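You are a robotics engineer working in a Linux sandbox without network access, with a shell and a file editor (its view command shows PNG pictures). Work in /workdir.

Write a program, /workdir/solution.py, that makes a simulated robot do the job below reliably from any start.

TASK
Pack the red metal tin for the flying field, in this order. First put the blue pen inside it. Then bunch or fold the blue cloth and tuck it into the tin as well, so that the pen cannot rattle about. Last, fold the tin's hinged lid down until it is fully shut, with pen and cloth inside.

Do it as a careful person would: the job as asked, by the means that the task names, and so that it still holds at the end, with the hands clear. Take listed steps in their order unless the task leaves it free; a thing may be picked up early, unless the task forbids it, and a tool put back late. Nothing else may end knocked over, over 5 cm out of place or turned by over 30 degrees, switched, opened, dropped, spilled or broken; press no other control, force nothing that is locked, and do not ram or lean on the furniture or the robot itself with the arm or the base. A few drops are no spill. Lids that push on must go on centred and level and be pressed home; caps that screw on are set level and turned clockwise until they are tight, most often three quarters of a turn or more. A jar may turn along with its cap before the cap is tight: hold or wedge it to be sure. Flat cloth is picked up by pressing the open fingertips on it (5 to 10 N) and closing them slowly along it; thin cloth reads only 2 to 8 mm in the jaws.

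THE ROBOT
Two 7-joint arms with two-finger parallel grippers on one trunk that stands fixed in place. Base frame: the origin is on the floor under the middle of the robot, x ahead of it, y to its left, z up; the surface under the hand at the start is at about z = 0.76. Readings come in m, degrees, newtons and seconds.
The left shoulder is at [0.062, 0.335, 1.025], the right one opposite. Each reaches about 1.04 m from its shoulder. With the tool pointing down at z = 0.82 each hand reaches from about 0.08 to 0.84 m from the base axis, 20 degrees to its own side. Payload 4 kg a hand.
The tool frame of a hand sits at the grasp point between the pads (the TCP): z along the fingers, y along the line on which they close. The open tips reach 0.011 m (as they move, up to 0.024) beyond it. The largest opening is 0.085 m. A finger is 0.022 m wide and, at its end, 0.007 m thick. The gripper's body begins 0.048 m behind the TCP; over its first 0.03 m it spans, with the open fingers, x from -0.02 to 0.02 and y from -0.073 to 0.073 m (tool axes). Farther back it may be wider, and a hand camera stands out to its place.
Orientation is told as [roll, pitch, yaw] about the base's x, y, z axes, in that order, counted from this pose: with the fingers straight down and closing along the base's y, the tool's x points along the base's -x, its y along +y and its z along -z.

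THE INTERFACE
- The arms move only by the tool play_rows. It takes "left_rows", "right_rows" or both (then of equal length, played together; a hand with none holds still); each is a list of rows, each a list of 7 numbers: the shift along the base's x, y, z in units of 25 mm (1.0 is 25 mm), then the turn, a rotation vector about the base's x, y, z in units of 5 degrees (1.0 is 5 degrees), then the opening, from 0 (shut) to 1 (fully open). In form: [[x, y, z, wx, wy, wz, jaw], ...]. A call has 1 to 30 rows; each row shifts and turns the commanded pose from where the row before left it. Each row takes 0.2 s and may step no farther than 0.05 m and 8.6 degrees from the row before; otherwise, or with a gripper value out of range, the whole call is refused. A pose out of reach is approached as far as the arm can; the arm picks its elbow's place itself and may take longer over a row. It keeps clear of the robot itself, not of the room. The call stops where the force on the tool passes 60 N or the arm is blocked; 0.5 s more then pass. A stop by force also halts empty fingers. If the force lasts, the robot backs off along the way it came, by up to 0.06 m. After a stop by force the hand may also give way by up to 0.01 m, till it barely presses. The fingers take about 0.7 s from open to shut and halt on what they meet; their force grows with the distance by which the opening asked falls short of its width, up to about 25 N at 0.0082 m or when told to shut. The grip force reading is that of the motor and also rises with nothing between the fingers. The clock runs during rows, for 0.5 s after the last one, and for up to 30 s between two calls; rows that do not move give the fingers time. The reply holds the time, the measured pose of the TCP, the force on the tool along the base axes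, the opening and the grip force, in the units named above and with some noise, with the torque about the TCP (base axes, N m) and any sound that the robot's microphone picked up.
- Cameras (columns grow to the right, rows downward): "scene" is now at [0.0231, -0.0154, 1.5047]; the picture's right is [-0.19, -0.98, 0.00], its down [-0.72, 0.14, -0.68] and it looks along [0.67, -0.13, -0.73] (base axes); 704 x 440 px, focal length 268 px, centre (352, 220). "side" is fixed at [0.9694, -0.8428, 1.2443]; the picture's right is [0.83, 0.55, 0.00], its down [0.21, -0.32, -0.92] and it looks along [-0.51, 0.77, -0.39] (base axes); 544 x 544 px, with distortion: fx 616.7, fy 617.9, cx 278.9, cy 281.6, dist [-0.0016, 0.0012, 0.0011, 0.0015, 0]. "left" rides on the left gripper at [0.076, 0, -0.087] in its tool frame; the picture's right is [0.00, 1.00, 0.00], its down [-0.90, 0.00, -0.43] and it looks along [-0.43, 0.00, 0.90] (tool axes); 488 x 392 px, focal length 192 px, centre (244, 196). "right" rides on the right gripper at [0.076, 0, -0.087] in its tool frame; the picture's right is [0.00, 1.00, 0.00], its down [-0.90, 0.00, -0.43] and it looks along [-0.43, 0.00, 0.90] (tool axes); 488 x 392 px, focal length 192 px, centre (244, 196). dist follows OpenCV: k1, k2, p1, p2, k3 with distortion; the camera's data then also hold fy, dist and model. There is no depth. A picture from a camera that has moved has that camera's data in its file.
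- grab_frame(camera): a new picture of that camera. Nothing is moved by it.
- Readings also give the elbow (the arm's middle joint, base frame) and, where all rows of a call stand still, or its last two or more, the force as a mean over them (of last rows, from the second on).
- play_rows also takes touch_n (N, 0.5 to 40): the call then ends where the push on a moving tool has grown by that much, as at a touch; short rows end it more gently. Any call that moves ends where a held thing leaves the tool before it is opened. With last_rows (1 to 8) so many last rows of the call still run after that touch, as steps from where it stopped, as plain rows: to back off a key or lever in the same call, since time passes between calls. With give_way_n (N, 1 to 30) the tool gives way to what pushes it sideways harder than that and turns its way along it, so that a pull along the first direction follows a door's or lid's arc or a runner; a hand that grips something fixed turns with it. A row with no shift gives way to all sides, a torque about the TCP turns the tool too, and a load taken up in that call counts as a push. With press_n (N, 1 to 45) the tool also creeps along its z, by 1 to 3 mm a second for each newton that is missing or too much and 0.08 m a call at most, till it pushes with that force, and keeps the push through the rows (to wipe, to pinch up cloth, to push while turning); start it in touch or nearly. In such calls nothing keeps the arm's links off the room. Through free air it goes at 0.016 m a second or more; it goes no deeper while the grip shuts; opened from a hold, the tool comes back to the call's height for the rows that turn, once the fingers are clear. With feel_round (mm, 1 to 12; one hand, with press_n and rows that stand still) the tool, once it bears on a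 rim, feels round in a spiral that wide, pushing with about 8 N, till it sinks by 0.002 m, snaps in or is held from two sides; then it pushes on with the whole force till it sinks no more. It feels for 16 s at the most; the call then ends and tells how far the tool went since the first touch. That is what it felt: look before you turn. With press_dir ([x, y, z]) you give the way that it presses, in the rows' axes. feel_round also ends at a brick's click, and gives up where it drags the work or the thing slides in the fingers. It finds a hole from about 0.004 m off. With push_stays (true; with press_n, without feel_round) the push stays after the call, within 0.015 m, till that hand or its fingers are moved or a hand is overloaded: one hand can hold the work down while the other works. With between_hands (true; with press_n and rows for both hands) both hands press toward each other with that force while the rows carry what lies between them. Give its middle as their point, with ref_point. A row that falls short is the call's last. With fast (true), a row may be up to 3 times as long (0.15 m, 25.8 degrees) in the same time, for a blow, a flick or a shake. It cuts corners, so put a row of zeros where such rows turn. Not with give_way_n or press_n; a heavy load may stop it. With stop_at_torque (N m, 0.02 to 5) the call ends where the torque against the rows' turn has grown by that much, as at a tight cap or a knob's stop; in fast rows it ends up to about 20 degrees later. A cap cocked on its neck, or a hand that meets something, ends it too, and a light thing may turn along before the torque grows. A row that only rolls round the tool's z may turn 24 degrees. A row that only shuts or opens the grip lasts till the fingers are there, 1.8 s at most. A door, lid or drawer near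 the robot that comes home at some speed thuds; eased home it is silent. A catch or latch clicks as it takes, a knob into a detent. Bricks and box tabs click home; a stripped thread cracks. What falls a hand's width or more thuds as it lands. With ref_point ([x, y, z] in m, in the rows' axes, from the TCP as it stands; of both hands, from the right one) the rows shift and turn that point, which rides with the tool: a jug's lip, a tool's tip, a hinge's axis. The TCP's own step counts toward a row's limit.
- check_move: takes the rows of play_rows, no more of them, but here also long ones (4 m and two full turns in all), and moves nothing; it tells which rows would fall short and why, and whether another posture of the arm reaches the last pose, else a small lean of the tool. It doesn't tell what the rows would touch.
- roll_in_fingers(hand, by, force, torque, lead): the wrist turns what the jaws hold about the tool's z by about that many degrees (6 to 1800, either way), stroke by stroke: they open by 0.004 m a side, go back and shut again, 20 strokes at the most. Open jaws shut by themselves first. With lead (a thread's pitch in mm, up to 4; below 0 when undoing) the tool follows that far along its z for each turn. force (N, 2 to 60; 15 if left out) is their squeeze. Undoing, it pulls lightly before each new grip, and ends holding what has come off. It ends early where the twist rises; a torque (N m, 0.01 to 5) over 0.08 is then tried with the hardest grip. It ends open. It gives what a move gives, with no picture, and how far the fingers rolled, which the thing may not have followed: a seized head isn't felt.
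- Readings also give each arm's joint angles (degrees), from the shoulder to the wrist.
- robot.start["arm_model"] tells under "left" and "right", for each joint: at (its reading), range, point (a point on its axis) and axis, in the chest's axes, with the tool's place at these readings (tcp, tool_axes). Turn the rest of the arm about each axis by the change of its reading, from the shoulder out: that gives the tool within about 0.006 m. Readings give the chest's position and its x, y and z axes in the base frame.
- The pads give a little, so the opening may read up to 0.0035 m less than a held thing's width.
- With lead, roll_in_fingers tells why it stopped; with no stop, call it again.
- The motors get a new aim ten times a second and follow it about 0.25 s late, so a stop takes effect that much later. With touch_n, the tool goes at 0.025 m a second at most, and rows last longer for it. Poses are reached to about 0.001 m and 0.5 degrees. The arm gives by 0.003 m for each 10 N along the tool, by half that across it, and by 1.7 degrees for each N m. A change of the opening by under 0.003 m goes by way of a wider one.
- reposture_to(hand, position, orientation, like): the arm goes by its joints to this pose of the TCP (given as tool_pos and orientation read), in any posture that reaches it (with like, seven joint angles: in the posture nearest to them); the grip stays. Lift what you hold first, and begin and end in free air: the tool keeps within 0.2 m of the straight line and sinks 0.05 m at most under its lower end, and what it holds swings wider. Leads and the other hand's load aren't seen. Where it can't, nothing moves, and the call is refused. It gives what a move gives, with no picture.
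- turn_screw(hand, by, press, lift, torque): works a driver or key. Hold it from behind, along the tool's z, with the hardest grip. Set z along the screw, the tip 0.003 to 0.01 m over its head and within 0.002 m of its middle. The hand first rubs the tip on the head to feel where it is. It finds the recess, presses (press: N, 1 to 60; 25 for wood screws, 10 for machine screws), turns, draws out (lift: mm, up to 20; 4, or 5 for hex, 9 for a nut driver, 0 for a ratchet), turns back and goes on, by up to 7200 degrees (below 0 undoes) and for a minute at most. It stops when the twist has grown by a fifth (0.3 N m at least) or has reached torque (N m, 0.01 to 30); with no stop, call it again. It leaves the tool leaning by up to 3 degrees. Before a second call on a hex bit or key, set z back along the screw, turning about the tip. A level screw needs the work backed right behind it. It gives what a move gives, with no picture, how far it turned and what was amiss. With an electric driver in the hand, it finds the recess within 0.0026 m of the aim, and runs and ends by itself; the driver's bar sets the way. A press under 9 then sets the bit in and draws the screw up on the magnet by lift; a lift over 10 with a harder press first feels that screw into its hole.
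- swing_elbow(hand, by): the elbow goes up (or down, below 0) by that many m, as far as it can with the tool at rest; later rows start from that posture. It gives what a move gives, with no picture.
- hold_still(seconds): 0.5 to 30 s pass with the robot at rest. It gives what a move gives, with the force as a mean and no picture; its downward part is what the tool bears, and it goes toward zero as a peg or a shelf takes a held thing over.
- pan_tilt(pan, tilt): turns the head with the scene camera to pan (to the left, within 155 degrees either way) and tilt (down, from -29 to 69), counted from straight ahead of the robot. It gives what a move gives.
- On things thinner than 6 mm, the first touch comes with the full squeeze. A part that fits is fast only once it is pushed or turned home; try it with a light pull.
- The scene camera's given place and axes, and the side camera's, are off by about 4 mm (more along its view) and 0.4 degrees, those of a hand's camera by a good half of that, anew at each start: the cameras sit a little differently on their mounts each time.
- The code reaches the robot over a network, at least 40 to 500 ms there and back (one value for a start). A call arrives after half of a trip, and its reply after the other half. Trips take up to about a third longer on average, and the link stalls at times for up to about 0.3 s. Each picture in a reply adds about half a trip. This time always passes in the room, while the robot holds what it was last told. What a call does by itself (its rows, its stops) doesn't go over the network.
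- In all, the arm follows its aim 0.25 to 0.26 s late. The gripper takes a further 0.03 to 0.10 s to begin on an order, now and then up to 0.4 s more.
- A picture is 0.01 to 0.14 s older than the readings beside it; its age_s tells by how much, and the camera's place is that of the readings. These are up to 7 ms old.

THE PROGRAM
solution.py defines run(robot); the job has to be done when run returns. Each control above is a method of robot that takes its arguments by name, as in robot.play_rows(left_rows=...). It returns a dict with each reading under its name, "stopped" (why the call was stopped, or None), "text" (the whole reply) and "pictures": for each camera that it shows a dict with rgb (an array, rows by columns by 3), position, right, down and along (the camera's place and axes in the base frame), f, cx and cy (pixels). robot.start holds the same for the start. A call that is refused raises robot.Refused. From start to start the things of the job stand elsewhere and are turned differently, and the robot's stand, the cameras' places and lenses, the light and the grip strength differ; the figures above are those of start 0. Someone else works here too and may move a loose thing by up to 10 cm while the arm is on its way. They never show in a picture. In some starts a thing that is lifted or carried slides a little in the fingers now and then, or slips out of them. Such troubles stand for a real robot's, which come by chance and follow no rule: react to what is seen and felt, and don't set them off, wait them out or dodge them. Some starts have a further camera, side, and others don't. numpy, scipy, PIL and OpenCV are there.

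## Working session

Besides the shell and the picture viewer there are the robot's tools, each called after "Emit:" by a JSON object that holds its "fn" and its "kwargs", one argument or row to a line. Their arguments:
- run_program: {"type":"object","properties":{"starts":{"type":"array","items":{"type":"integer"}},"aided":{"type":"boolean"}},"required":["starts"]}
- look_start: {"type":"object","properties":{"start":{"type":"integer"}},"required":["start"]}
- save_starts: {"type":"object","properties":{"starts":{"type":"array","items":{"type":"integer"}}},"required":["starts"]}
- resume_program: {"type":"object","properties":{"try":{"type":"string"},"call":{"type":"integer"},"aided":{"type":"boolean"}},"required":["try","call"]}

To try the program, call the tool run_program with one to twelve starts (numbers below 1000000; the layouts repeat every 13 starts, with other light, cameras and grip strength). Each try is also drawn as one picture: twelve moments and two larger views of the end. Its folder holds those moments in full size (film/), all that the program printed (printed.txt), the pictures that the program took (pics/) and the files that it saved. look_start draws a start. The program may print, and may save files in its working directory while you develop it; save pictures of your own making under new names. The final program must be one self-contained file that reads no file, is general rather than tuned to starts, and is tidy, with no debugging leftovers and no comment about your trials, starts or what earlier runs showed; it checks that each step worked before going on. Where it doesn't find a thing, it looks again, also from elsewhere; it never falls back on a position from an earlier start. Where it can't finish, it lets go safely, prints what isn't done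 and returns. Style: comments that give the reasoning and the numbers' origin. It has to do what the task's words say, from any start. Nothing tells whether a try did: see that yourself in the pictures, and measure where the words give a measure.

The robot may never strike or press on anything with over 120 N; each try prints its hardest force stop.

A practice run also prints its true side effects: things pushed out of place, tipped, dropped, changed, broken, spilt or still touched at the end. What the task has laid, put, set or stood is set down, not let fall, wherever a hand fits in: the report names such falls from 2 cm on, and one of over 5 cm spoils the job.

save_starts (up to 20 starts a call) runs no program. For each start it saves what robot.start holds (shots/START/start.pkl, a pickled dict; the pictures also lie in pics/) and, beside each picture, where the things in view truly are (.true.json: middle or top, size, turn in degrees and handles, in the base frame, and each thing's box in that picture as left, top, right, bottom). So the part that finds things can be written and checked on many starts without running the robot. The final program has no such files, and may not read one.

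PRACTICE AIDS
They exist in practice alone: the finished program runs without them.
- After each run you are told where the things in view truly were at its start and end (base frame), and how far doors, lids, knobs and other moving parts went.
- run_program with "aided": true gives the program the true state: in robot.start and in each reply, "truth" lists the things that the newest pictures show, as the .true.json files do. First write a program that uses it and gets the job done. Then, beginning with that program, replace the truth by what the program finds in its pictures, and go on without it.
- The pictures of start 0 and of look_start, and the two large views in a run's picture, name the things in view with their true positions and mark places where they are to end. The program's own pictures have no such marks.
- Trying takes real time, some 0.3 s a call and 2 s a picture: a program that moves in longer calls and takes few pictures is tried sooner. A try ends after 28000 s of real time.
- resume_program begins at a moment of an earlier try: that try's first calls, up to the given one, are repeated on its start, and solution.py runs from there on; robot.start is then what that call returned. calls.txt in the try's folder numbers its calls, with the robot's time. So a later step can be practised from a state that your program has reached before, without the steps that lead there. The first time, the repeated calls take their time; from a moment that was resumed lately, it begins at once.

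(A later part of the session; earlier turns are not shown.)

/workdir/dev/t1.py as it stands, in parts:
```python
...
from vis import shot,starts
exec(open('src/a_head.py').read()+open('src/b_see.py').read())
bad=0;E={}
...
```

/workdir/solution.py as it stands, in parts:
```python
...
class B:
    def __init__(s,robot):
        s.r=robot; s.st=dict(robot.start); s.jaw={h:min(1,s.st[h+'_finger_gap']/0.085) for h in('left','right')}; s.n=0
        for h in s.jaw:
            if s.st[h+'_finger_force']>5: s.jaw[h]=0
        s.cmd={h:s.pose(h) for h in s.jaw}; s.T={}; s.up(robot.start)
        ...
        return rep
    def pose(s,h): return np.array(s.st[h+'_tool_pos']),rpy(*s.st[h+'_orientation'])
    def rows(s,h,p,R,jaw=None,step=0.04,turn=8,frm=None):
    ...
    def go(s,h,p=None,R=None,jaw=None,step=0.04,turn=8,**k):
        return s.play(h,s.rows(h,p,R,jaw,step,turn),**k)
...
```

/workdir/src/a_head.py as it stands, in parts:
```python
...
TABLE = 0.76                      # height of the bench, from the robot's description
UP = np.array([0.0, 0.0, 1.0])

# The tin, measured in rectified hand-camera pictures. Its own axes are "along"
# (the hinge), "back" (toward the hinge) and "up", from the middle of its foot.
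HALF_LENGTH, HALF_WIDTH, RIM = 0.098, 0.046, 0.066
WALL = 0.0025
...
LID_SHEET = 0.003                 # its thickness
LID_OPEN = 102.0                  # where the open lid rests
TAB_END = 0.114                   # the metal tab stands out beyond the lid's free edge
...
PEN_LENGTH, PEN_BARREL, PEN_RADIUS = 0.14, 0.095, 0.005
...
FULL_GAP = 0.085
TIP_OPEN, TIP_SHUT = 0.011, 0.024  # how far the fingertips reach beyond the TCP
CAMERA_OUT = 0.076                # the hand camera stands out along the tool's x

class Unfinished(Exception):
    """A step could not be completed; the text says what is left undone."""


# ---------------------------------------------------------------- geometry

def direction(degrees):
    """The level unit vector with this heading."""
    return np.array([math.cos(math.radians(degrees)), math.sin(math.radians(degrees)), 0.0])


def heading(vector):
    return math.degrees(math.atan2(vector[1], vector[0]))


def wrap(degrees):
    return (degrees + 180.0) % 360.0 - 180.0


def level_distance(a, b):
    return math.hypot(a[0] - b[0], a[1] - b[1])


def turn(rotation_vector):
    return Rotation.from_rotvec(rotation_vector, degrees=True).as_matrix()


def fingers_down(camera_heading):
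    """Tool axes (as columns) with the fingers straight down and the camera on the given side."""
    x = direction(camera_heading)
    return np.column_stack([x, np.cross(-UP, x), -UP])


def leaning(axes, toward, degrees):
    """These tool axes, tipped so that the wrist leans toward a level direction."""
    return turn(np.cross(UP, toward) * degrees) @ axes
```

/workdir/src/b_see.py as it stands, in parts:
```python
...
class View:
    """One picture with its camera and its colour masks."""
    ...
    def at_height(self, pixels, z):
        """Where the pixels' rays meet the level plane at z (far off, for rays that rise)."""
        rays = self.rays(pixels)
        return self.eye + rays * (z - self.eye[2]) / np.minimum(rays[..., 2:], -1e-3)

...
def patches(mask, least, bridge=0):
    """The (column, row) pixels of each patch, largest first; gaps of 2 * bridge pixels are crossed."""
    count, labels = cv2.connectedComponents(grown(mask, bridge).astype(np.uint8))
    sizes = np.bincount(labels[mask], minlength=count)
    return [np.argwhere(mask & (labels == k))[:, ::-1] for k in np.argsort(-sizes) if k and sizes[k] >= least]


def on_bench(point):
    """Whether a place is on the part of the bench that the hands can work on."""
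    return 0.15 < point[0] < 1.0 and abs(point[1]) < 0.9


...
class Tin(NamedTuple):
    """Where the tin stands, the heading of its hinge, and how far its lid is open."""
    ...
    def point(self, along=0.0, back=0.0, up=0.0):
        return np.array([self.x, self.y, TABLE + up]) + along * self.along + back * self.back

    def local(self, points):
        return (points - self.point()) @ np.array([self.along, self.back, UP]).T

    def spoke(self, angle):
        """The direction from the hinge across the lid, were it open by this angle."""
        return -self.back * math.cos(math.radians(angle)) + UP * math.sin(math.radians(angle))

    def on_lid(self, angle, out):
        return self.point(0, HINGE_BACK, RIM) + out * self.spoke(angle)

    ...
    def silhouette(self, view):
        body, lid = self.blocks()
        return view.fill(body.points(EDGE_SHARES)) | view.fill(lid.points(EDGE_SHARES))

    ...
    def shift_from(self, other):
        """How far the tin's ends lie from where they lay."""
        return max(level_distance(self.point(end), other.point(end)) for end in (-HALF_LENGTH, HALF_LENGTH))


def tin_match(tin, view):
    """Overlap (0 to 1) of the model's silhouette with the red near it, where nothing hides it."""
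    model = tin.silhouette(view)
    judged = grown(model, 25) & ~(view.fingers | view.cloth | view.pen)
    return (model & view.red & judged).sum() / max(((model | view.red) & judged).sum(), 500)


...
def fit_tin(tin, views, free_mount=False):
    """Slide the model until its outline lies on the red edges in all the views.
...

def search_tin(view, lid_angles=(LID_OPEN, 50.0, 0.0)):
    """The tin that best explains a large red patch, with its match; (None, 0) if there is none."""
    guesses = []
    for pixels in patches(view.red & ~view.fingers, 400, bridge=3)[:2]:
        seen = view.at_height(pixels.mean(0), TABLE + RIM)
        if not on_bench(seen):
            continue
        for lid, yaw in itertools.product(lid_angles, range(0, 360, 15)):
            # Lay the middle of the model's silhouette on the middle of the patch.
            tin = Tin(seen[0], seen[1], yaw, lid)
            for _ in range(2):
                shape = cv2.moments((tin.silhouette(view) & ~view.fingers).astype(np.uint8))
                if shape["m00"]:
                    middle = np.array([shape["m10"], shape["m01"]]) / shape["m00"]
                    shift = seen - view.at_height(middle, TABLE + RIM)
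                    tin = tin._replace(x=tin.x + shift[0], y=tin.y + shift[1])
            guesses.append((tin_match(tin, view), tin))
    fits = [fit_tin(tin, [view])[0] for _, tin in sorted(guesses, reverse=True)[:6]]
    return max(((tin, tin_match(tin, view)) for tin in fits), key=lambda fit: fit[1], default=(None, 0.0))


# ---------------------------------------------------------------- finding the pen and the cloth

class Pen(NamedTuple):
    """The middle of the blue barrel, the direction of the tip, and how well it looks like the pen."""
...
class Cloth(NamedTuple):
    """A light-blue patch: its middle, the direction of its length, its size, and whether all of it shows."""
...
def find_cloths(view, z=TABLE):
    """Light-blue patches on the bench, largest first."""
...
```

View /workdir/v/a.png

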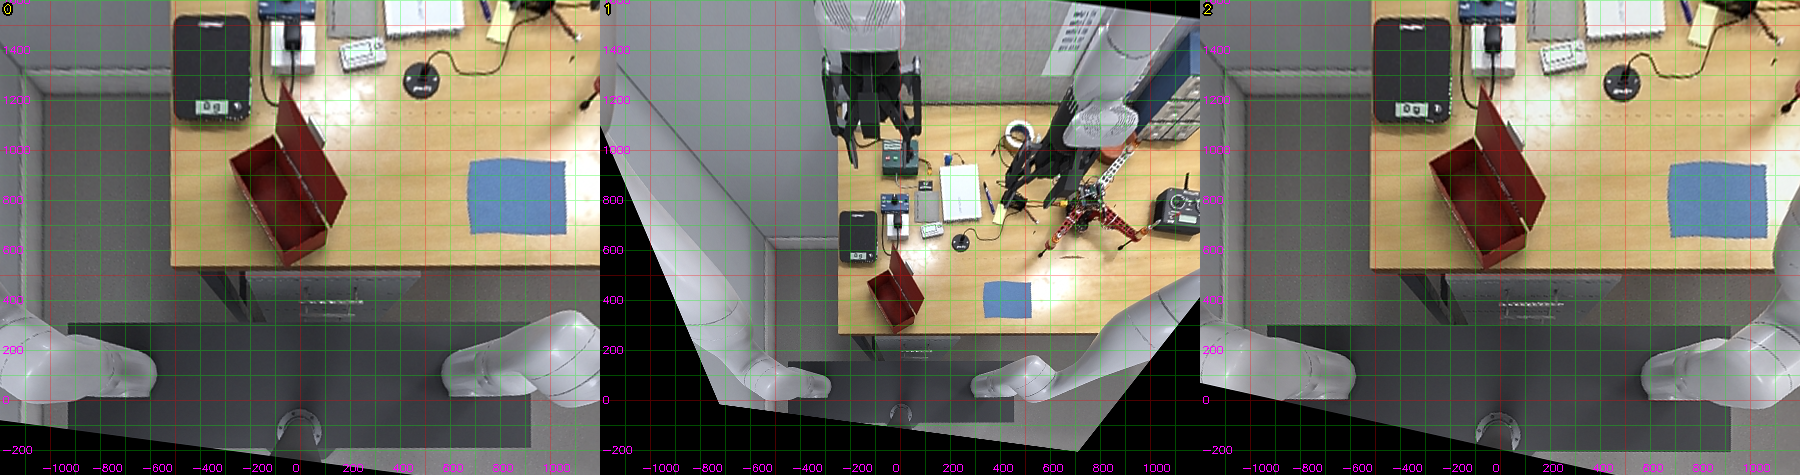

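```bash
cd /workdir; python3 - <<'E'
s=open('src/b_see.py').read()
a=s.index('def search_tin'); b=s.index('# ---------------------------------------------------------------- finding the pen and')
s=s[:a]+'''def search_tin(views):
    """The tin that best explains a large red patch in these views, or None.

    One silhouette may fit two ways round when the lid shows edge-on, so every
    guess is judged in all the views.
    """
    def score(tin):
        return sum(tin_match(tin, view) for view in views)

    fits = []
    for view in views:
        guesses = []
        for pixels in patches(view.red & ~view.fingers, 400, bridge=3)[:2]:
            seen = view.at_height(pixels.mean(0), TABLE + RIM)
            if not on_bench(seen):
                continue
            for lid, yaw in itertools.product((LID_OPEN, 0.0), range(0, 360, 15)):
                # Lay the middle of the model's silhouette on the middle of the patch.
                tin = Tin(seen[0], seen[1], yaw, lid)
                for _ in range(2):
                    shape = cv2.moments((tin.silhouette(view) & ~view.fingers).astype(np.uint8))
                    if shape["m00"]:
                        middle = np.array([shape["m10"], shape["m01"]]) / shape["m00"]
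                        shift = seen - view.at_height(middle, TABLE + RIM)
                        tin = tin._replace(x=tin.x + shift[0], y=tin.y + shift[1])
                guesses.append(tin)
        fits += [fit_tin(tin, views)[0] for tin in sorted(guesses, key=score)[-3:]]
    return max(fits, key=score, default=None)


'''+s[b:]
open('src/b_see.py','w').write(s)
s=open('src/a_head.py').read()
s=s.replace('''class Unfinished(Exception):
    """A step could not be completed; the text says what is left undone."""
''','''class Setback(Exception):
    """Something did not go as planned; the step is taken up again from a fresh look."""


class Unfinished(Exception):
    """A step cannot be completed; the text says what is left undone."""
''')
s=s.replace('''# ---------------------------------------------------------------- geometry
''','''# ---------------------------------------------------------------- geometry

class Pose(NamedTuple):
    """The TCP's place, and the tool's axes as columns."""
    place: np.ndarray
    axes: np.ndarray

    def shifted(self, by):
        return Pose(self.place + by, self.axes)

    def drawn_back(self, distance):
        """This pose moved back along the fingers."""
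        return self.shifted(-distance * self.axes[:, 2])

''')
s+='''def tip_reach(gap):
    """How far the fingertips reach beyond the TCP; their links swing on an arc as they open."""
    return TIP_SHUT - (TIP_SHUT - TIP_OPEN) * (gap / FULL_GAP) ** 2


'''
open('src/a_head.py','w').write(s)
E
cat > src/c_arm.py <<'E'
# ---------------------------------------------------------------- moving an arm

ROW_TIME, ROW_SHIFT, ROW_TURN, MOST_ROWS = 0.2, 0.025, 5.0, 30   # units and limit of play_rows
LEVEL_AXES = np.diag([-1.0, 1.0, -1.0])   # the tool's axes at orientation [0, 0, 0]
TRAVEL_HEIGHT = TABLE + 0.29      # the open lid stands 0.18 high; the cloth hangs 0.1 under the TCP


class Arm:
    """One arm. It keeps the commanded pose, since rows count from that and not from the reading."""

    def __init__(self, robot, side):
        self.robot, self.side = robot, side
        self.readings = robot.start
        self.pose = self.measured
        self.opening = min(self.gap, FULL_GAP)
        model = robot.start["arm_model"][side]
        shoulder, elbow, wrist = (np.array(model["point"][joint]) for joint in (1, 3, 5))
        self.shoulder = shoulder + robot.start["chest position"]
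        self.upper_arm = np.linalg.norm(elbow - shoulder)
        self.forearm = np.linalg.norm(wrist - elbow)
        self.hand = np.linalg.norm(model["tcp"] - wrist)

    @property
    def measured(self):
        axes = Rotation.from_euler("xyz", self.readings[self.side + "_orientation"], degrees=True).as_matrix()
        return Pose(np.array(self.readings[self.side + "_tool_pos"]), axes @ LEVEL_AXES)

    @property
    def gap(self):
        return self.readings[self.side + "_finger_gap"]

    def outward(self, place):
        """The heading from the shoulder to a place."""
        return heading(place - self.shoulder)

    def twist(self, pose):
        """About the last joint's angle at this pose: 0 with the camera outward, and it ends at 175."""
        return wrap(heading(pose.axes[:, 0]) - self.outward(pose.place))

    def outer_side(self, place, line):
        """Of the two directions along a line, the one for the camera that twists the wrist less."""
        return line if line @ (place - self.shoulder) > 0 else -line

    def wrist(self, pose):
        """From the shoulder to the wrist."""
        return pose.drawn_back(self.hand).place - self.shoulder

    def reaches(self, pose):
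        """Whether the pose keeps the elbow between 25 and 140 degrees; it ends at 2 and 145."""
        bend = ((self.wrist(pose) ** 2).sum() - self.upper_arm ** 2 - self.forearm ** 2) \
            / (2 * self.upper_arm * self.forearm)
        return math.cos(math.radians(140)) < bend < math.cos(math.radians(25))

    def nearest_reachable(self, pose):
        """The pose itself, or one drawn in toward the shoulder at the same height until it is in reach."""
        inward = -direction(heading(self.wrist(pose)))
        tries = (pose.shifted(inward * by) for by in np.arange(0, 0.4, 0.005))
        return next((near for near in tries if self.reaches(near)), pose)

    def unfold(self, place):
        """Go to the place with the elbow up and the camera outward, where the wrist turns freely both ways."""
        outward = self.outward(place)
        pose = Pose(np.array(place), fingers_down(outward))
        angles = Rotation.from_matrix(pose.axes @ LEVEL_AXES).as_euler("xyz", degrees=True)
        swivel = outward if self.side == "right" else -outward   # the arms' first joints count opposite ways
        self.readings = self.robot.reposture_to(hand=self.side, position=pose.place.tolist(),
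                                                orientation=angles.tolist(), like=[swivel, 15, 0, 85, 0, 80, 0])
        self.pose = pose

    def _play(self, rows, **options):
        """Play the rows; gives why they were stopped, or None."""
        for first in range(0, len(rows), MOST_ROWS):
            part = rows[first:first + MOST_ROWS]
            self.readings = self.robot.play_rows(**{self.side + "_rows": part}, **options)
            if self.readings["stopped"] or "press_n" in options:
                self.pose = self.measured
            else:
                for row in part:
                    self.pose = Pose(self.pose.place + np.array(row[:3]) * ROW_SHIFT,
                                     turn(np.array(row[3:6]) * ROW_TURN) @ self.pose.axes)
            if self.readings["stopped"]:
                return self.readings["stopped"]
        return None

    def _rows(self, poses, openings, speed):
        """Rows through the poses at this speed, turning 7 degrees a row at most (8.6 are allowed)."""
        rows, last = [], self.pose
        for pose, opening in zip(poses, openings):
            shift = pose.place - last.place
            rotation = Rotation.from_matrix(pose.axes @ last.axes.T).as_rotvec(degrees=True)
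            count = math.ceil(max(np.linalg.norm(shift) / (speed * ROW_TIME), np.linalg.norm(rotation) / 7, 0.1))
            step = np.r_[shift / ROW_SHIFT, rotation / ROW_TURN] / count
            rows += [step.tolist() + [float(opening / FULL_GAP)]] * count
            last = pose
        return rows

    def move(self, *poses, speed=0.17, openings=None):
        """Move through the poses and come to rest, so that a picture may be taken at once."""
        openings = [self.opening] * len(poses) if openings is None else list(openings)
        self.opening = openings[-1]
        stopped = self._play(self._rows(poses + poses[-1:], openings + openings[-1:], speed))
        if stopped:
            raise Setback(stopped)
        if np.linalg.norm(self.measured.place - self.pose.place) > 0.008:
            self.pose = self.measured
            raise Setback("the hand fell short of its goal")

    def feel(self, pose, force, speed=0.015, openings=None):
        """Move slowly toward the pose until the hand meets this force; gives how far short it ended."""
        stopped = self._play(self._rows([pose], [self.opening], speed), touch_n=force)
        if stopped and "as much as was asked" not in stopped:
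            raise Setback(stopped)
        return float(np.linalg.norm(pose.place - self.pose.place))

    def set_opening(self, opening):
        self.opening = opening
        self._play(self._rows([self.pose] * 2, [opening] * 2, speed=1))

    def gather(self, force):
        """Shut the fingers at 0.025 m a second while pressing their tips on what lies under them."""
        closing = np.arange(self.opening, 0, -0.025 * ROW_TIME).tolist()
        openings = [self.opening] * 2 + closing + [0.0] * 3
        self.opening = 0.0
        self._play(self._rows([self.pose] * len(openings), openings, speed=1), press_n=force)

    def rise(self):
        """Draw back along the fingers to travel height, slowly while among things."""
        lift = (TRAVEL_HEIGHT - self.pose.place[2]) / -self.pose.axes[2, 2]
        if lift > 0.13:
            self.move(self.nearest_reachable(self.pose.drawn_back(lift - 0.12)), speed=0.08)
        return self.nearest_reachable(Pose(np.r_[self.pose.place[:2], max(self.pose.place[2], TRAVEL_HEIGHT)],
                                           self.pose.axes))

    def travel(self, goal, opening=None):
        """Go up, across and down to the goal, turning the way round that the last joint allows."""
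        poses = [goal]
        if level_distance(goal.place, self.pose.place) > 0.02 or abs(self.twist(goal) - self.twist(self.pose)) > 10:
            start = self.rise()
            end = self.nearest_reachable(Pose(np.r_[goal.place[:2], max(goal.place[2], TRAVEL_HEIGHT)], goal.axes))
            poses = [start, end, goal]
            if abs(self.twist(end) - self.twist(start)) > 90:
                middle = (start.place + end.place) / 2
                axes = fingers_down(self.outward(middle) + (self.twist(start) + self.twist(end)) / 2)
                poses.insert(1, self.nearest_reachable(Pose(middle, axes)))
        self.move(*poses, openings=[self.opening] * (len(poses) - 1) + [self.opening if opening is None else opening])


E
cat > src/d_job.py <<'E'
# ---------------------------------------------------------------- the job

ATTEMPTS = 6
GOOD_MATCH = 0.8                  # a true fit of the tin overlaps its red by 0.83 to 0.98

# The shut gripper is 0.07 wide just above its pads and 0.13 at its knuckles, wider than
# the tin's mouth (0.087) and in the way of the lid. Fitting its outline into the tin's
# gives the deepest pose: leaning 12 degrees to the front, with the TCP 0.010 behind the
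# middle and 0.041 above the bench, which leaves the tips 0.014 above the tin's floor.
TIN_LEAN, DEEP_BACK, DEEP_UP = 12.0, 0.010, 0.041
RELEASE_GAP = 0.018               # frees the pen or the cloth, and still fits through the mouth

# Places to look from, as (x, y, height above the bench, lean toward the shoulder, camera's
# side counted from straight ahead). The first two cover the near and the far half of the
# bench; the others see it from elsewhere.
LOOKOUTS = ((0.38, -0.20, 0.36, 0, 0), (0.58, -0.28, 0.30, 15, 0), (0.40, 0.05, 0.33, 0, 0),
            (0.38, -0.50, 0.33, 0, 0), (0.56, -0.50, 0.30, 15, 0), (0.52, -0.05, 0.30, 20, 20),
            (0.48, -0.35, 0.36, 0, 90), (0.48, -0.10, 0.36, 0, -60))


class Packer:
    """What is known of the bench, and the steps of the job."""

    def __init__(self, robot):
        self.robot = robot
        self.arm, self.other_arm = Arm(robot, "right"), Arm(robot, "left")
        self.mount = np.zeros(6)      # the right camera's error on its mount
        self.tin = None               # where each thing was last seen
        self.pen = None
        self.cloth = None
        self.other_blue = []          # light-blue things that are not the cloth

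    # ------------------------------------------------------------ looking

    def look(self):
        reply = self.robot.grab_frame(camera="right")
        self.arm.readings = reply
        return View(reply["pictures"]["right"], self.arm.gap, self.mount)

    def look_from_head(self):
        return View(self.robot.grab_frame(camera="scene")["pictures"]["scene"])

    def look_down(self, place, height, camera_heading, opening=None):
        """A picture with the place in the middle of the part that the fingers leave free."""
        tcp = np.r_[place[:2], TABLE + height] - direction(camera_heading) * (CAMERA_OUT - 0.03)
        self.arm.travel(self.arm.nearest_reachable(Pose(tcp, fingers_down(camera_heading))), opening)
        return self.look()

    def look_around(self, lookouts=LOOKOUTS):
        """Pictures from one lookout after another."""
        for x, y, height, lean, side in lookouts:
            axes = leaning(fingers_down(side), -direction(side), lean)
            self.arm.travel(self.arm.nearest_reachable(Pose(np.array([x, y, TABLE + height]), axes)))
            yield self.look()

    def prepare(self):
        """Put the left arm aside, find the tin and the cloth, and measure the camera's mount."""
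        self.other_arm.unfold((0.33, 0.60, TABLE + 0.40))
        self.arm.unfold((0.42, -0.42, TABLE + 0.40))
        self.robot.pan_tilt(pan=-10, tilt=55)
        head = self.look_from_head()
        blue = find_cloths(head)
        if blue and blue[0].area > 0.012:   # flat it covers 0.026 m^2, no other blue thing over 0.007
            self.cloth = blue.pop(0)
        self.other_blue = [patch.middle for patch in blue]
        self.pen = next(iter(find_pens(head)), None)
        self.tin = search_tin([head])
        self.find_tin()

    def find_tin(self):
        """Measure the tin from two opposite sides; the camera's own error cancels between them."""
        lookouts = self.look_around()
        for _ in range(len(LOOKOUTS) + 1):
            if self.tin is not None:
                middle = self.tin.point()
                outward = self.arm.outward(middle)
                sides = (90, -90) if self.arm.twist(self.arm.pose) > 0 else (-90, 90)
                views = [self.look_down(middle, 0.29, outward + side) for side in sides]
                tin = search_tin(views)
                if tin is not None and tin.shift_from(tin._replace(x=self.tin.x, y=self.tin.y)) < 0.12:
                    tin, mount = fit_tin(tin, views, free_mount=True)
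                    if min(tin_match(tin, view) for view in views) > GOOD_MATCH:
                        self.tin, self.mount = tin, mount
                        return
            view = next(lookouts, None)
            if view is None:
                break
            self.tin = search_tin([view, self.look_from_head()])
        raise Unfinished("the tin was not found")

    def follow_tin(self, view):
        """Refit the tin in a new picture; gives how far it is from where it was thought to be."""
        before = self.tin
        tin = fit_tin(before, [view])[0]
        if tin_match(tin, view) > GOOD_MATCH and tin.shift_from(before) < 0.02:
            self.tin = tin
        else:
            self.find_tin()
        return self.tin.shift_from(before)

    def hover_over_tin(self, deep_pose):
        """Stand above the pose that deep_pose() gives, until a look shows the tin where it was expected."""
        for _ in range(ATTEMPTS):
            self.arm.travel(self.arm.nearest_reachable(deep_pose().drawn_back(0.19)))
            before = self.arm.pose
            if self.follow_tin(self.look()) < 0.01 and self.arm.pose is before:
                return
        raise Setback("the tin keeps moving")

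    def deep_pose(self, along=0.0, pitch=0.0):
        """The deepest pose in the tin; along and pitch count toward the camera's side."""
        side = self.arm.outer_side(self.tin.point(), self.tin.along)
        place = self.tin.point(0, DEEP_BACK, DEEP_UP) + along * side
        # For a tin at the edge of reach, the wrist leans in along the tin's length as well.
        for less in (0, 10, 20, 30):
            axes = leaning(leaning(fingers_down(heading(side)), side, pitch - less), -self.tin.back, TIN_LEAN)
            if self.arm.reaches(Pose(place, axes)):
                return Pose(place, axes)
        raise Unfinished("the tin is out of reach")

    # ------------------------------------------------------------ the pen

    def find_pen(self):
        """Bring the camera over the pen, and measure its place and height from two sides."""
        def candidates():
            if self.pen is not None:
                yield self.pen
            for view in self.look_around():
                yield from find_pens(view)[:2]

        for rough in candidates():
            outward = self.arm.outward(rough.barrel)
            views, pens = [], []
            for aside in (0.05, -0.05):
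                # Leaning in 15 degrees lets the camera see to the far side of the bench.
                axes = leaning(fingers_down(outward), -direction(outward), 15)
                place = np.r_[rough.barrel[:2], TABLE + 0.20] - 0.1 * direction(outward) + aside * direction(outward + 90)
                pose = self.arm.nearest_reachable(Pose(place, axes))
                self.arm.move(pose) if views else self.arm.travel(pose)
                view = self.look()
                seen = [pen for pen in find_pens(view) if pen.likeness > 0.3]
                if not seen:
                    break
                views.append(view)
                pens.append(rough := seen[0])
            else:
                rays = [pen.barrel - view.eye for pen, view in zip(pens, views)]
                shares = np.linalg.lstsq(np.column_stack([rays[0], -rays[1]]), views[1].eye - views[0].eye)[0]
                z = (views[0].eye + shares[0] * rays[0])[2]
                # The two rays give the height to about 0.004; only a clear rise counts as lying on something.
                z = z if TABLE + 0.013 < z < TABLE + 0.1 else TABLE + PEN_RADIUS
                self.pen = next(iter(find_pens(views[1], z)), rough)
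                return
        raise Unfinished("the pen was not found")

    def pen_grip(self, slide):
        """The pose that has the barrel between the fingertips, leaning no more than the reach demands."""
        barrel = self.pen.barrel + slide * self.pen.tipward
        side = self.arm.outer_side(barrel, self.pen.tipward)
        inward = -direction(self.arm.outward(barrel))
        # Leaning along the pen keeps both tips level, so that is preferred.
        toward = -side if -side @ inward > 0.6 else inward
        for lean in range(0, 41, 2):
            pose = Pose(barrel, leaning(fingers_down(heading(side)), toward, lean)).drawn_back(TIP_SHUT - PEN_RADIUS)
            if self.arm.reaches(pose):
                return pose
        raise Unfinished("the pen is out of reach")

    def holds_pen(self):
        return self.arm.opening == 0 and 0.005 < self.arm.gap < 0.014

    def pick_pen(self, attempt):
        self.find_pen()
        slide = (0.0, 0.0, 0.02, -0.015)[attempt % 4]   # after two misses, something may be in the tips' way
        for distance, opening in ((0.11, 0.026), (0.045, 0.026)):
            self.arm.move(self.arm.nearest_reachable(self.pen_grip(slide).drawn_back(distance)), speed=0.1,
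                          openings=[opening])
            seen = find_pens(self.look(), self.pen.barrel[2])
            if not seen or level_distance(seen[0].barrel, self.pen.barrel) > 0.02:
                self.pen = seen[0] if seen else self.pen
                raise Setback("the pen is no longer where it was")
            if distance > 0.1:
                self.pen = seen[0]
        grip = self.pen_grip(slide)
        self.arm.move(grip.drawn_back(0.02), speed=0.06)
        if self.arm.feel(grip.drawn_back(-0.008), force=3) > 0.018:
            raise Setback("a fingertip met something beside the pen")
        # The tips move 0.0012 outward as they shut, and should not drag on the bench.
        self.arm.move(self.arm.pose.shifted(0.0015 * UP))
        self.arm.set_opening(0.0)
        if not self.holds_pen():
            raise Setback("the fingers missed the pen")
        self.pen_in_hand = Pen((self.pen.barrel - self.arm.pose.place) @ self.arm.pose.axes,
                               self.pen.tipward @ self.arm.pose.axes, 1.0)
        self.arm.move(self.arm.pose.drawn_back(0.03), speed=0.05)

    def lower_pen(self):
        held = self.pen_in_hand
        # Tip down by 8 degrees, so that the pen's long end meets the floor before it is let go.
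        tip_side = math.copysign(1, held.tipward[0])
        pitch = np.clip(tip_side * (8 - math.degrees(math.asin(held.tipward[2]))), -20, 20)

        def deep_pose():
            return self.deep_pose(-held.middle[0], pitch)

        self.hover_over_tin(deep_pose)
        self.enter_tin(deep_pose, self.holds_pen, force=2.5)
        self.arm.set_opening(RELEASE_GAP)

    def enter_tin(self, deep_pose, holds, force):
        """From the hover, go down into the tin, with a last look from just above its rim."""
        self.arm.move(deep_pose().drawn_back(0.11), speed=0.08)
        view = self.look()
        if tin_match(self.tin, view) < GOOD_MATCH:
            raise Setback("the tin is no longer under the hand")
        if not holds():
            raise Setback("the hand is empty")
        self.arm.feel(deep_pose().drawn_back(0.03), force, speed=0.025)
        if self.arm.feel(deep_pose(), force) > 0.015:
            raise Setback("the hand met something on its way into the tin")

    def look_into_tin(self):
        self.hover_over_tin(self.deep_pose)
        return self.look()

    def pen_is_in(self):
        view = self.look_into_tin()
        for pen in find_pens(view, TABLE + WALL + PEN_RADIUS):
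            along, back, _ = self.tin.local(pen.barrel)
            if abs(along) < HALF_LENGTH - 0.035 and abs(back) < HALF_WIDTH:
                return True
        return False

    def put_pen(self):
        for attempt in range(ATTEMPTS):
            try:
                if not self.holds_pen():
                    if attempt and self.pen_is_in():
                        return
                    self.pick_pen(attempt)
                self.lower_pen()
                if self.pen_is_in():
                    return
            except Setback as setback:
                print("pen:", setback)
        raise Unfinished("the pen is not in the tin")

    # ------------------------------------------------------------ the cloth

    def cloth_in(self, view):
        return next((patch for patch in find_cloths(view)
                     if all(level_distance(patch.middle, other) > 0.06 for other in self.other_blue)), None)

    def find_cloth(self):
        if self.cloth is not None:
            seen = self.cloth_in(self.look_down(self.cloth.middle, 0.29, self.arm.outward(self.cloth.middle)))
            if seen is not None:
                self.cloth = seen
                return
        for view in self.look_around():
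            self.cloth = self.cloth_in(view)
            if self.cloth is not None:
                return
        raise Unfinished("the cloth was not found")

    def holds_cloth(self):
        return self.arm.opening == 0 and 0.0012 < self.arm.gap

    def pick_cloth(self):
        self.find_cloth()
        for height in (0.2, 0.1):
            side = self.arm.outer_side(self.cloth.middle, self.cloth.lengthwise)
            if (self.tin.point() - self.cloth.middle) @ side > 0 and abs(wrap(heading(-side) - self.arm.outward(self.cloth.middle))) < 140:
                side = -side
            pose = Pose(self.cloth.middle + height * UP, fingers_down(heading(side)))
            self.arm.travel(pose, FULL_GAP)
            seen = self.cloth_in(self.look())
            if seen is None or level_distance(seen.middle, self.cloth.middle) > (0.012 if seen.whole else 0.05):
                self.cloth = seen or self.cloth
                raise Setback("the cloth is no longer where it was")
            if seen.whole:
                self.cloth = seen
        press = Pose(self.cloth.middle + TIP_OPEN * UP, pose.axes)
        self.arm.move(press.drawn_back(0.02), speed=0.08)
        self.arm.feel(press.drawn_back(-0.006), force=4)
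        self.arm.gather(force=7)
        self.arm.move(self.arm.pose.drawn_back(0.05), speed=0.05)
        if not self.holds_cloth():
            raise Setback("the fingers missed the cloth")

    def lower_cloth(self):
        self.hover_over_tin(self.deep_pose)
        self.enter_tin(self.deep_pose, self.holds_cloth, force=4)
        self.arm.set_opening(RELEASE_GAP)

    def put_cloth(self):
        for attempt in range(ATTEMPTS):
            try:
                if not self.holds_cloth():
                    self.pick_cloth()
                self.lower_cloth()
                self.look_into_tin()
                return
            except Setback as setback:
                print("cloth:", setback)
        raise Unfinished("the cloth is not in the tin")

    # ------------------------------------------------------------ the lid

    def straddle(self, arm, angle, most_lean, spare=0.0):
        """The pose and opening that have the tab loosely between the pads when the lid is at this angle."""
        tin = self.tin
        lean = most_lean * float(np.clip(1 - angle / 90, -0.15, 1))
        slant = math.radians(90 - lean - angle)     # between the fingers and the lid
        inset = 0.011
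        opening = (0.013 + inset * abs(math.sin(slant))) / math.cos(slant)
        side = arm.outer_side(tin.point(), tin.along)
        axes = leaning(fingers_down(heading(side)), -tin.back, lean)
        across = tin.spoke(180 - lean)              # from the front pad to the back pad
        tips = tin.on_lid(angle, TAB_END) + inset * axes[:, 2] + (opening / 2 - 0.001) * across
        return Pose(tips, axes).drawn_back(tip_reach(opening + spare)), opening + spare

    def shut_lid(self):
        arm, tin = self.arm, self.tin
        angles = np.linspace(tin.lid, 0, 35)
        steps = [self.straddle(arm, angle, 35, spare=max(0.016 - 0.004 * k, 0)) for k, angle in enumerate(angles)]
        poses, openings = zip(*steps)
        arm.travel(poses[0].drawn_back(0.07), openings[0])
        self.look()
        arm.feel(poses[0], force=2.5, speed=0.025)
        self.look()
        arm.move(*poses[:18], speed=0.04, openings=openings[:18])
        self.look()
        arm.move(*poses[18:], speed=0.025, openings=openings[18:])
        self.look()
        arm.set_opening(openings[-1] + 0.02)
        arm.move(arm.pose.drawn_back(0.06), speed=0.06)
        press = Pose(tin.point(0, -0.02, RIM + LID_SHEET + TIP_SHUT), fingers_down(heading(arm.pose.axes[:, 0])))
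        arm.move(press.drawn_back(0.06), press.drawn_back(0.02), speed=0.08, openings=[0, 0])
        print('lid press short', arm.feel(press.drawn_back(-0.005), force=4))
        self.find_tin()


def run(robot):
    packer = Packer(robot)
    packer.prepare()
    packer.put_pen()
    packer.put_cloth()
    packer.shut_lid()
E
cat > dev/dbg.py <<'E'


# ======== development hooks
import pickle, time as _time
_T={}
def _short(name):
    t=_T.get(name)
    if not t: return ''
    return f"{name[-5:]}:{t['centre']}"+''.join(f" {k}={t[k]}" for k in('yaw','tilt','now','top_z') if k in t)
class _Spy:
    def __init__(s,r):
        s._r=r; s.start=r.start; s.Refused=r.Refused; s.n=0
        for t in r.start.get('truth') or []: _T[t['name']]=t
    def __getattr__(s,name):
        f=getattr(s._r,name)
        def g(**k):
            rep=f(**k); s.n+=1
            for t in rep.get('truth') or []: _T[t['name']]=t
            import inspect
            who='<'.join(fr.function for fr in inspect.stack(0)[1:7] if fr.function not in('_play','run','_run0','w','<module>','<listcomp>','<genexpr>') and 'solution' in fr.filename)
            h='left' if ('left_rows' in k or k.get('hand')=='left') else 'right'
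            if name=='grab_frame':
                print(f"#{s.n} pic {k['camera']} {who}",*[_short(n) for n in('blue pen','battery tin','battery tin lid','lint-free cloth')])
            elif name=='check_move': print(f"#{s.n} check",rep['text'])
            else:
                print(f"#{s.n} t{rep['time']} {who} {h[0]}",rep[h+'_tool_pos'],[round(x) for x in rep[h+'_orientation']],'F',rep[h+'_wrist_force'],'g',rep[h+'_finger_gap'],round(rep[h+'_finger_force']),[round(x) for x in rep[h+'_joint angles']],(rep['stopped'] or '').replace('the force on the tool changed by as much as was asked; the commanded pose now lies on the row\'s line, as far along as the tool got','TOUCH'),rep.get('heard') or '')
            return rep
        return g
def _fmt(x):
    if isinstance(x,Tin): return f"Tin({x.x:.4f},{x.y:.4f},{x.yaw:.1f},{x.lid:.1f})"
    if isinstance(x,Pen): return f"Pen(mid {np.round(x.middle,4)},{heading(-x.tipward):.1f},{x.likeness:.2f})"
    if isinstance(x,Cloth): return f"Cloth({np.round(x.middle,3)},{heading(x.lengthwise):.0f},L{x.length:.3f},A{x.area:.4f},{x.whole})"
    if isinstance(x,(list,tuple)): return '['+' '.join(_fmt(y) for y in x)+']'
    if isinstance(x,np.ndarray): return str(np.round(x,4))
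    if isinstance(x,float): return f'{x:.4f}'
    return str(x)[:60]
def _wrap(cls,name,after):
    if not hasattr(cls,name): return
    f=getattr(cls,name)
    def w(self,*a,**k):
        r=f(self,*a,**k); print('   =>',name,after(self,a,r)); return r
    setattr(cls,name,w)
_wrap(Packer,'find_tin',lambda s,a,r:_fmt(s.tin)+_fmt(s.mount))
_wrap(Packer,'follow_tin',lambda s,a,r:_fmt(s.tin)+f' match {tin_match(s.tin,a[0]):.2f} '+_fmt(r))
_wrap(Packer,'find_pen',lambda s,a,r:_fmt(s.pen))
_wrap(Packer,'cloth_in',lambda s,a,r:_fmt(r))
for _n in('pen_is_in','overhang','lid_is_shut','cloth_share','lid_angle','see_held_pen','contents'): _wrap(Packer,_n,lambda s,a,r:_fmt(r))
_fp=find_pens
def find_pens(*a,**k):
    r=_fp(*a,**k); print('   => pens',_fmt(r)); return r
_run0=run
def run(robot):
    t=_time.process_time()
    _run0(_Spy(robot)); print('cpu',_time.process_time()-t)
E
cat > build.sh <<'E'
#!/bin/bash
cd /workdir; cat src/a_head.py src/b_see.py src/c_arm.py src/d_job.py "$@" > solution.py; python3 -c "import ast;ast.parse(open('solution.py').read());exec(open('solution.py').read())"; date
E
chmod +x build.sh; ./build.sh dev/dbg.py
```

```text
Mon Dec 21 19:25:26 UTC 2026
```

Emit:
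{"fn": "run_program", "kwargs": {
  "starts": [1,2],
  "aided": true
}}

```text
start 1: the program crashed; ended at 24 s after 6 calls; force stops 0; side effects: none; picture: runs/007_start1/film.png
truly, at the start (base frame, m): blue pen middle [0.808, -0.251, 0.765], turned -163.0 degrees; battery tin middle [0.332, -0.087, 0.793], turned 91.0 degrees; lint-free cloth middle [0.402, -0.327, 0.761]; battery tin lid middle [0.27, -0.088, 0.878], turned to 102.0 degrees (shut 0.0, open 102.0); usb supply plug middle [0.63, -0.14, 0.783], turned -90.0 degrees; third propeller nut middle [0.578, -0.455, 0.869], turned -90.0 degrees; cell checker middle [0.675, -0.025, 0.77], turned -78.0 degrees; servo tester mains plug middle [0.685, 0.11, 0.785], turned -90.0 degrees; third motor middle [0.578, -0.455, 0.834], turned to 0.0 degrees (shut 0.0, open 360.0); servo tester mains cord middle [0.644, 0.149, 0.77]; bench scale tare button middle [0.566, 0.216, 0.779], slid to -0.0 (shut 0.0, open 0.002); fireproof charging mat middle [0.775, -0.005, 0.762], turned -90.0 degrees; servo tester knob middle [0.78, 0.122, 0.786], turned to 90.0 degrees (shut 0.0, open 180.0); servo tester switch middle [0.775, 0.165, 0.791], turned to -22.0 degrees (shut -22.0, open 22.0); servo tester middle [0.78, 0.122, 0.771], turned -90.0 degrees; bench scale middle [0.645, 0.265, 0.769], turned -90.0 degrees
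truly, at the end (base frame, m): blue pen middle [0.808, -0.251, 0.765], turned -163.0 degrees; battery tin middle [0.332, -0.087, 0.793], turned 91.0 degrees; lint-free cloth middle [0.402, -0.327, 0.761]; battery tin lid middle [0.27, -0.088, 0.878], turned to 102.0 degrees (shut 0.0, open 102.0); usb supply plug middle [0.63, -0.14, 0.783], turned -90.0 degrees
truly, parts that move: battery tin lid turns from 0 (shut) to 102 (open) degrees: 102 at the start, 102 to 102 on the way, 102 at the end; third motor turns from 0 (shut) to 360 (open) degrees: 0 at the start, 0 to 0 on the way, 0 at the end; bench scale tare button slides from 0 (shut) to 2 (open) mm: -0 at the start, -0 to -0 on the way, -0 at the end; servo tester knob turns from 0 (shut) to 180 (open) degrees: 90 at the start, 90 to 90 on the way, 90 at the end; servo tester switch turns from -22 (shut) to 22 (open) degrees: -22 at the start, -22 to -22 on the way, -22 at the end
#1 t8.2 unfold<prepare l [0.3299, 0.5999, 1.1598] [0, 0, -135] F [-0.4, 0.2, 1.0] g 0.085 0 [-44, 9, 1, 75, 0, 95, 0]  
#2 t16.5 unfold<prepare r [0.42, -0.42, 1.1597] [0, 0, 166] F [0.0, -0.6, -0.4] g 0.0856 0 [-13, 8, 1, 77, 0, 95, 1]  
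#3 t18.1 prepare r [0.42, -0.42, 1.1596] [0, 0, 166] F [0.1, 0.3, 0.0] g 0.0856 0 [-13, 8, 1, 77, 0, 95, 1]  
#4 pic scene look_from_head<prepare e pen:[0.808, -0.251, 0.765] yaw=-163.0 tilt=0 y tin:[0.332, -0.087, 0.793] yaw=91.0 tilt=0 n lid:[0.27, -0.088, 0.878] now=102.0 cloth:[0.402, -0.327, 0.761] top_z=0.763
   => pens [Pen(mid [ 0.8135 -0.2535  0.765 ],-162.5,0.33)]
#5 t23.2 move<travel<look_down<find_tin r [0.3048, -0.0516, 1.0503] [0, 0, 132] F [0.6, -0.2, 0.1] g 0.0856 0 [27, 11, -26, 95, 5, 75, -101]  
#6 pic right look<look_down<find_tin<prepare e pen:[0.808, -0.251, 0.765] yaw=-163.0 tilt=0 y tin:[0.332, -0.087, 0.793] yaw=91.0 tilt=0 n lid:[0.27, -0.088, 0.878] now=102.0 cloth:[0.402, -0.327, 0.761] top_z=0.763
Traceback (most recent call last):
  File "solution.py", line 995, in run
    _run0(_Spy(robot)); print('cpu',_time.process_time()-t)
    ~~~~~^^^^^^^^^^^^^
  File "solution.py", line 938, in run
    packer.prepare()
    ~~~~~~~~~~~~~~^^
  File "solution.py", line 660, in prepare
    self.find_tin()
    ~~~~~~~~~~~~~^^
  File "solution.py", line 982, in w
    r=f(self,*a,**k); print('   =>',name,after(self,a,r)); return r
  File "solution.py", line 670, in find_tin
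    views = [self.look_down(middle, 0.29, outward + side) for side in sides]
             ~~~~~~~~~~~~~~^^^^^^^^^^^^^^^^^^^^^^^^^^^^^^
  File "solution.py", line 639, in look_down
    return self.look()
           ~~~~~~~~~^^
  File "solution.py", line 630, in look
    return View(reply["pictures"]["right"], self.arm.gap, self.mount)
                                            ^^^^^^^^^^^^
  File "solution.py", line 475, in gap
    return self.readings[self.side + "_finger_gap"]
           ~~~~~~~~~~~~~^^^^^^^^^^^^^^^^^^^^^^^^^^^
KeyError: 'right_finger_gap'

start 2: the program crashed; ended at 22 s after 6 calls; force stops 0; side effects: none; picture: runs/007_start2/film.png
truly, at the start (base frame, m): blue pen middle [0.809, -0.251, 0.765], turned -163.0 degrees; battery tin middle [0.452, 0.035, 0.793], turned 163.0 degrees; lint-free cloth middle [0.402, -0.327, 0.761]; battery tin lid middle [0.434, -0.024, 0.878], turned to 102.0 degrees (shut 0.0, open 102.0); bench scale tare button middle [0.566, 0.216, 0.779], slid to -0.0 (shut 0.0, open 0.002); servo tester mains cord middle [0.644, 0.149, 0.77]; servo tester mains plug middle [0.685, 0.11, 0.785], turned -90.0 degrees; cell checker middle [0.675, -0.025, 0.77], turned -78.0 degrees; bench scale middle [0.645, 0.265, 0.769], turned -90.0 degrees; third propeller nut middle [0.578, -0.455, 0.869], turned -90.0 degrees; usb supply plug middle [0.63, -0.14, 0.783], turned -90.0 degrees; third motor middle [0.578, -0.455, 0.834], turned to 0.0 degrees (shut 0.0, open 360.0); servo tester switch middle [0.775, 0.165, 0.791], turned to -22.0 degrees (shut -22.0, open 22.0); servo tester knob middle [0.78, 0.122, 0.786], turned to 90.0 degrees (shut 0.0, open 180.0); servo tester middle [0.78, 0.122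, 0.771], turned -90.0 degrees
truly, at the end (base frame, m): blue pen middle [0.809, -0.251, 0.765], turned -163.0 degrees; battery tin middle [0.452, 0.035, 0.793], turned 163.0 degrees; lint-free cloth middle [0.402, -0.327, 0.761]; battery tin lid middle [0.434, -0.024, 0.878], turned to 102.0 degrees (shut 0.0, open 102.0); bench scale tare button middle [0.566, 0.216, 0.779], slid to -0.0 (shut 0.0, open 0.002); servo tester mains cord middle [0.644, 0.149, 0.77]; servo tester mains plug middle [0.685, 0.11, 0.785], turned -90.0 degrees; cell checker middle [0.675, -0.025, 0.77], turned -78.0 degrees; usb supply plug middle [0.63, -0.14, 0.783], turned -90.0 degrees; bench scale middle [0.645, 0.265, 0.769], turned -90.0 degrees; servo tester switch middle [0.775, 0.165, 0.791], turned to -22.0 degrees (shut -22.0, open 22.0); servo tester knob middle [0.78, 0.122, 0.786], turned to 90.0 degrees (shut 0.0, open 180.0)
truly, parts that move: battery tin lid turns from 0 (shut) to 102 (open) degrees: 102 at the start, 102 to 102 on the way, 102 at the end; bench scale tare button slides from 0 (shut) to 2 (open) mm: -0 at the start, -0 to -0 on the way, -0 at the end; third motor turns from 0 (shut) to 360 (open) degrees: 0 at the start, 0 to 0 on the way, 0 at the end; servo tester switch turns from -22 (shut) to 22 (open) degrees: -22 at the start, -22 to -22 on the way, -22 at the end; servo tester knob turns from 0 (shut) to 180 (open) degrees: 90 at the start, 90 to 90 on the way, 90 at the end
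#1 t7.9 unfold<prepare l [0.3296, 0.6005, 1.1603] [0, 0, -136] F [0.7, 0.2, 0.4] g 0.0854 0 [-45, 9, 0, 75, 0, 96, 1]  
#2 t15.8 unfold<prepare r [0.4196, -0.4194, 1.1599] [0, 0, 167] F [-0.3, 0.0, 0.6] g 0.0855 0 [-14, 8, -1, 77, 0, 95, 1]  
#3 t16.9 prepare r [0.4196, -0.4194, 1.16] [0, 0, 167] F [0.0, 0.2, -0.8] g 0.0855 0 [-14, 8, -1, 77, 0, 95, 1]  
#4 pic scene look_from_head<prepare e pen:[0.809, -0.251, 0.765] yaw=-163.0 tilt=0 y tin:[0.452, 0.035, 0.793] yaw=163.0 tilt=0 n lid:[0.434, -0.024, 0.878] now=102.0 cloth:[0.402, -0.327, 0.761] top_z=0.763
   => pens [Pen(mid [ 0.8209 -0.2476  0.765 ],-162.6,0.93)]
#5 t21.9 move<travel<look_down<find_tin r [0.4277, 0.0748, 1.047] [0, 0, 133] F [0.0, 0.3, 0.0] g 0.0855 0 [42, 34, -12, 59, 7, 87, -99]  
#6 pic right look<look_down<find_tin<prepare e pen:[0.809, -0.251, 0.765] yaw=-163.0 tilt=0 y tin:[0.452, 0.035, 0.793] yaw=163.0 tilt=0 n lid:[0.434, -0.024, 0.878] now=102.0 cloth:[0.402, -0.327, 0.761] top_z=0.763
Traceback (most recent call last):
  File "solution.py", line 995, in run
    _run0(_Spy(robot)); print('cpu',_time.process_time()-t)
    ~~~~~^^^^^^^^^^^^^
  File "solution.py", line 938, in run
    packer.prepare()
    ~~~~~~~~~~~~~~^^
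  File "solution.py", line 660, in prepare
    self.find_tin()
    ~~~~~~~~~~~~~^^
  File "solution.py", line 982, in w
    r=f(self,*a,**k); print('   =>',name,after(self,a,r)); return r
  File "solution.py", line 670, in find_tin
    views = [self.look_down(middle, 0.29, outward + side) for side in sides]
             ~~~~~~~~~~~~~~^^^^^^^^^^^^^^^^^^^^^^^^^^^^^^
  File "solution.py", line 639, in look_down
    return self.look()
           ~~~~~~~~~^^
  File "solution.py", line 630, in look
    return View(reply["pictures"]["right"], self.arm.gap, self.mount)
                                            ^^^^^^^^^^^^
  File "solution.py", line 475, in gap
    return self.readings[self.side + "_finger_gap"]
           ~~~~~~~~~~~~~^^^^^^^^^^^^^^^^^^^^^^^^^^^
KeyError: 'right_finger_gap'
```

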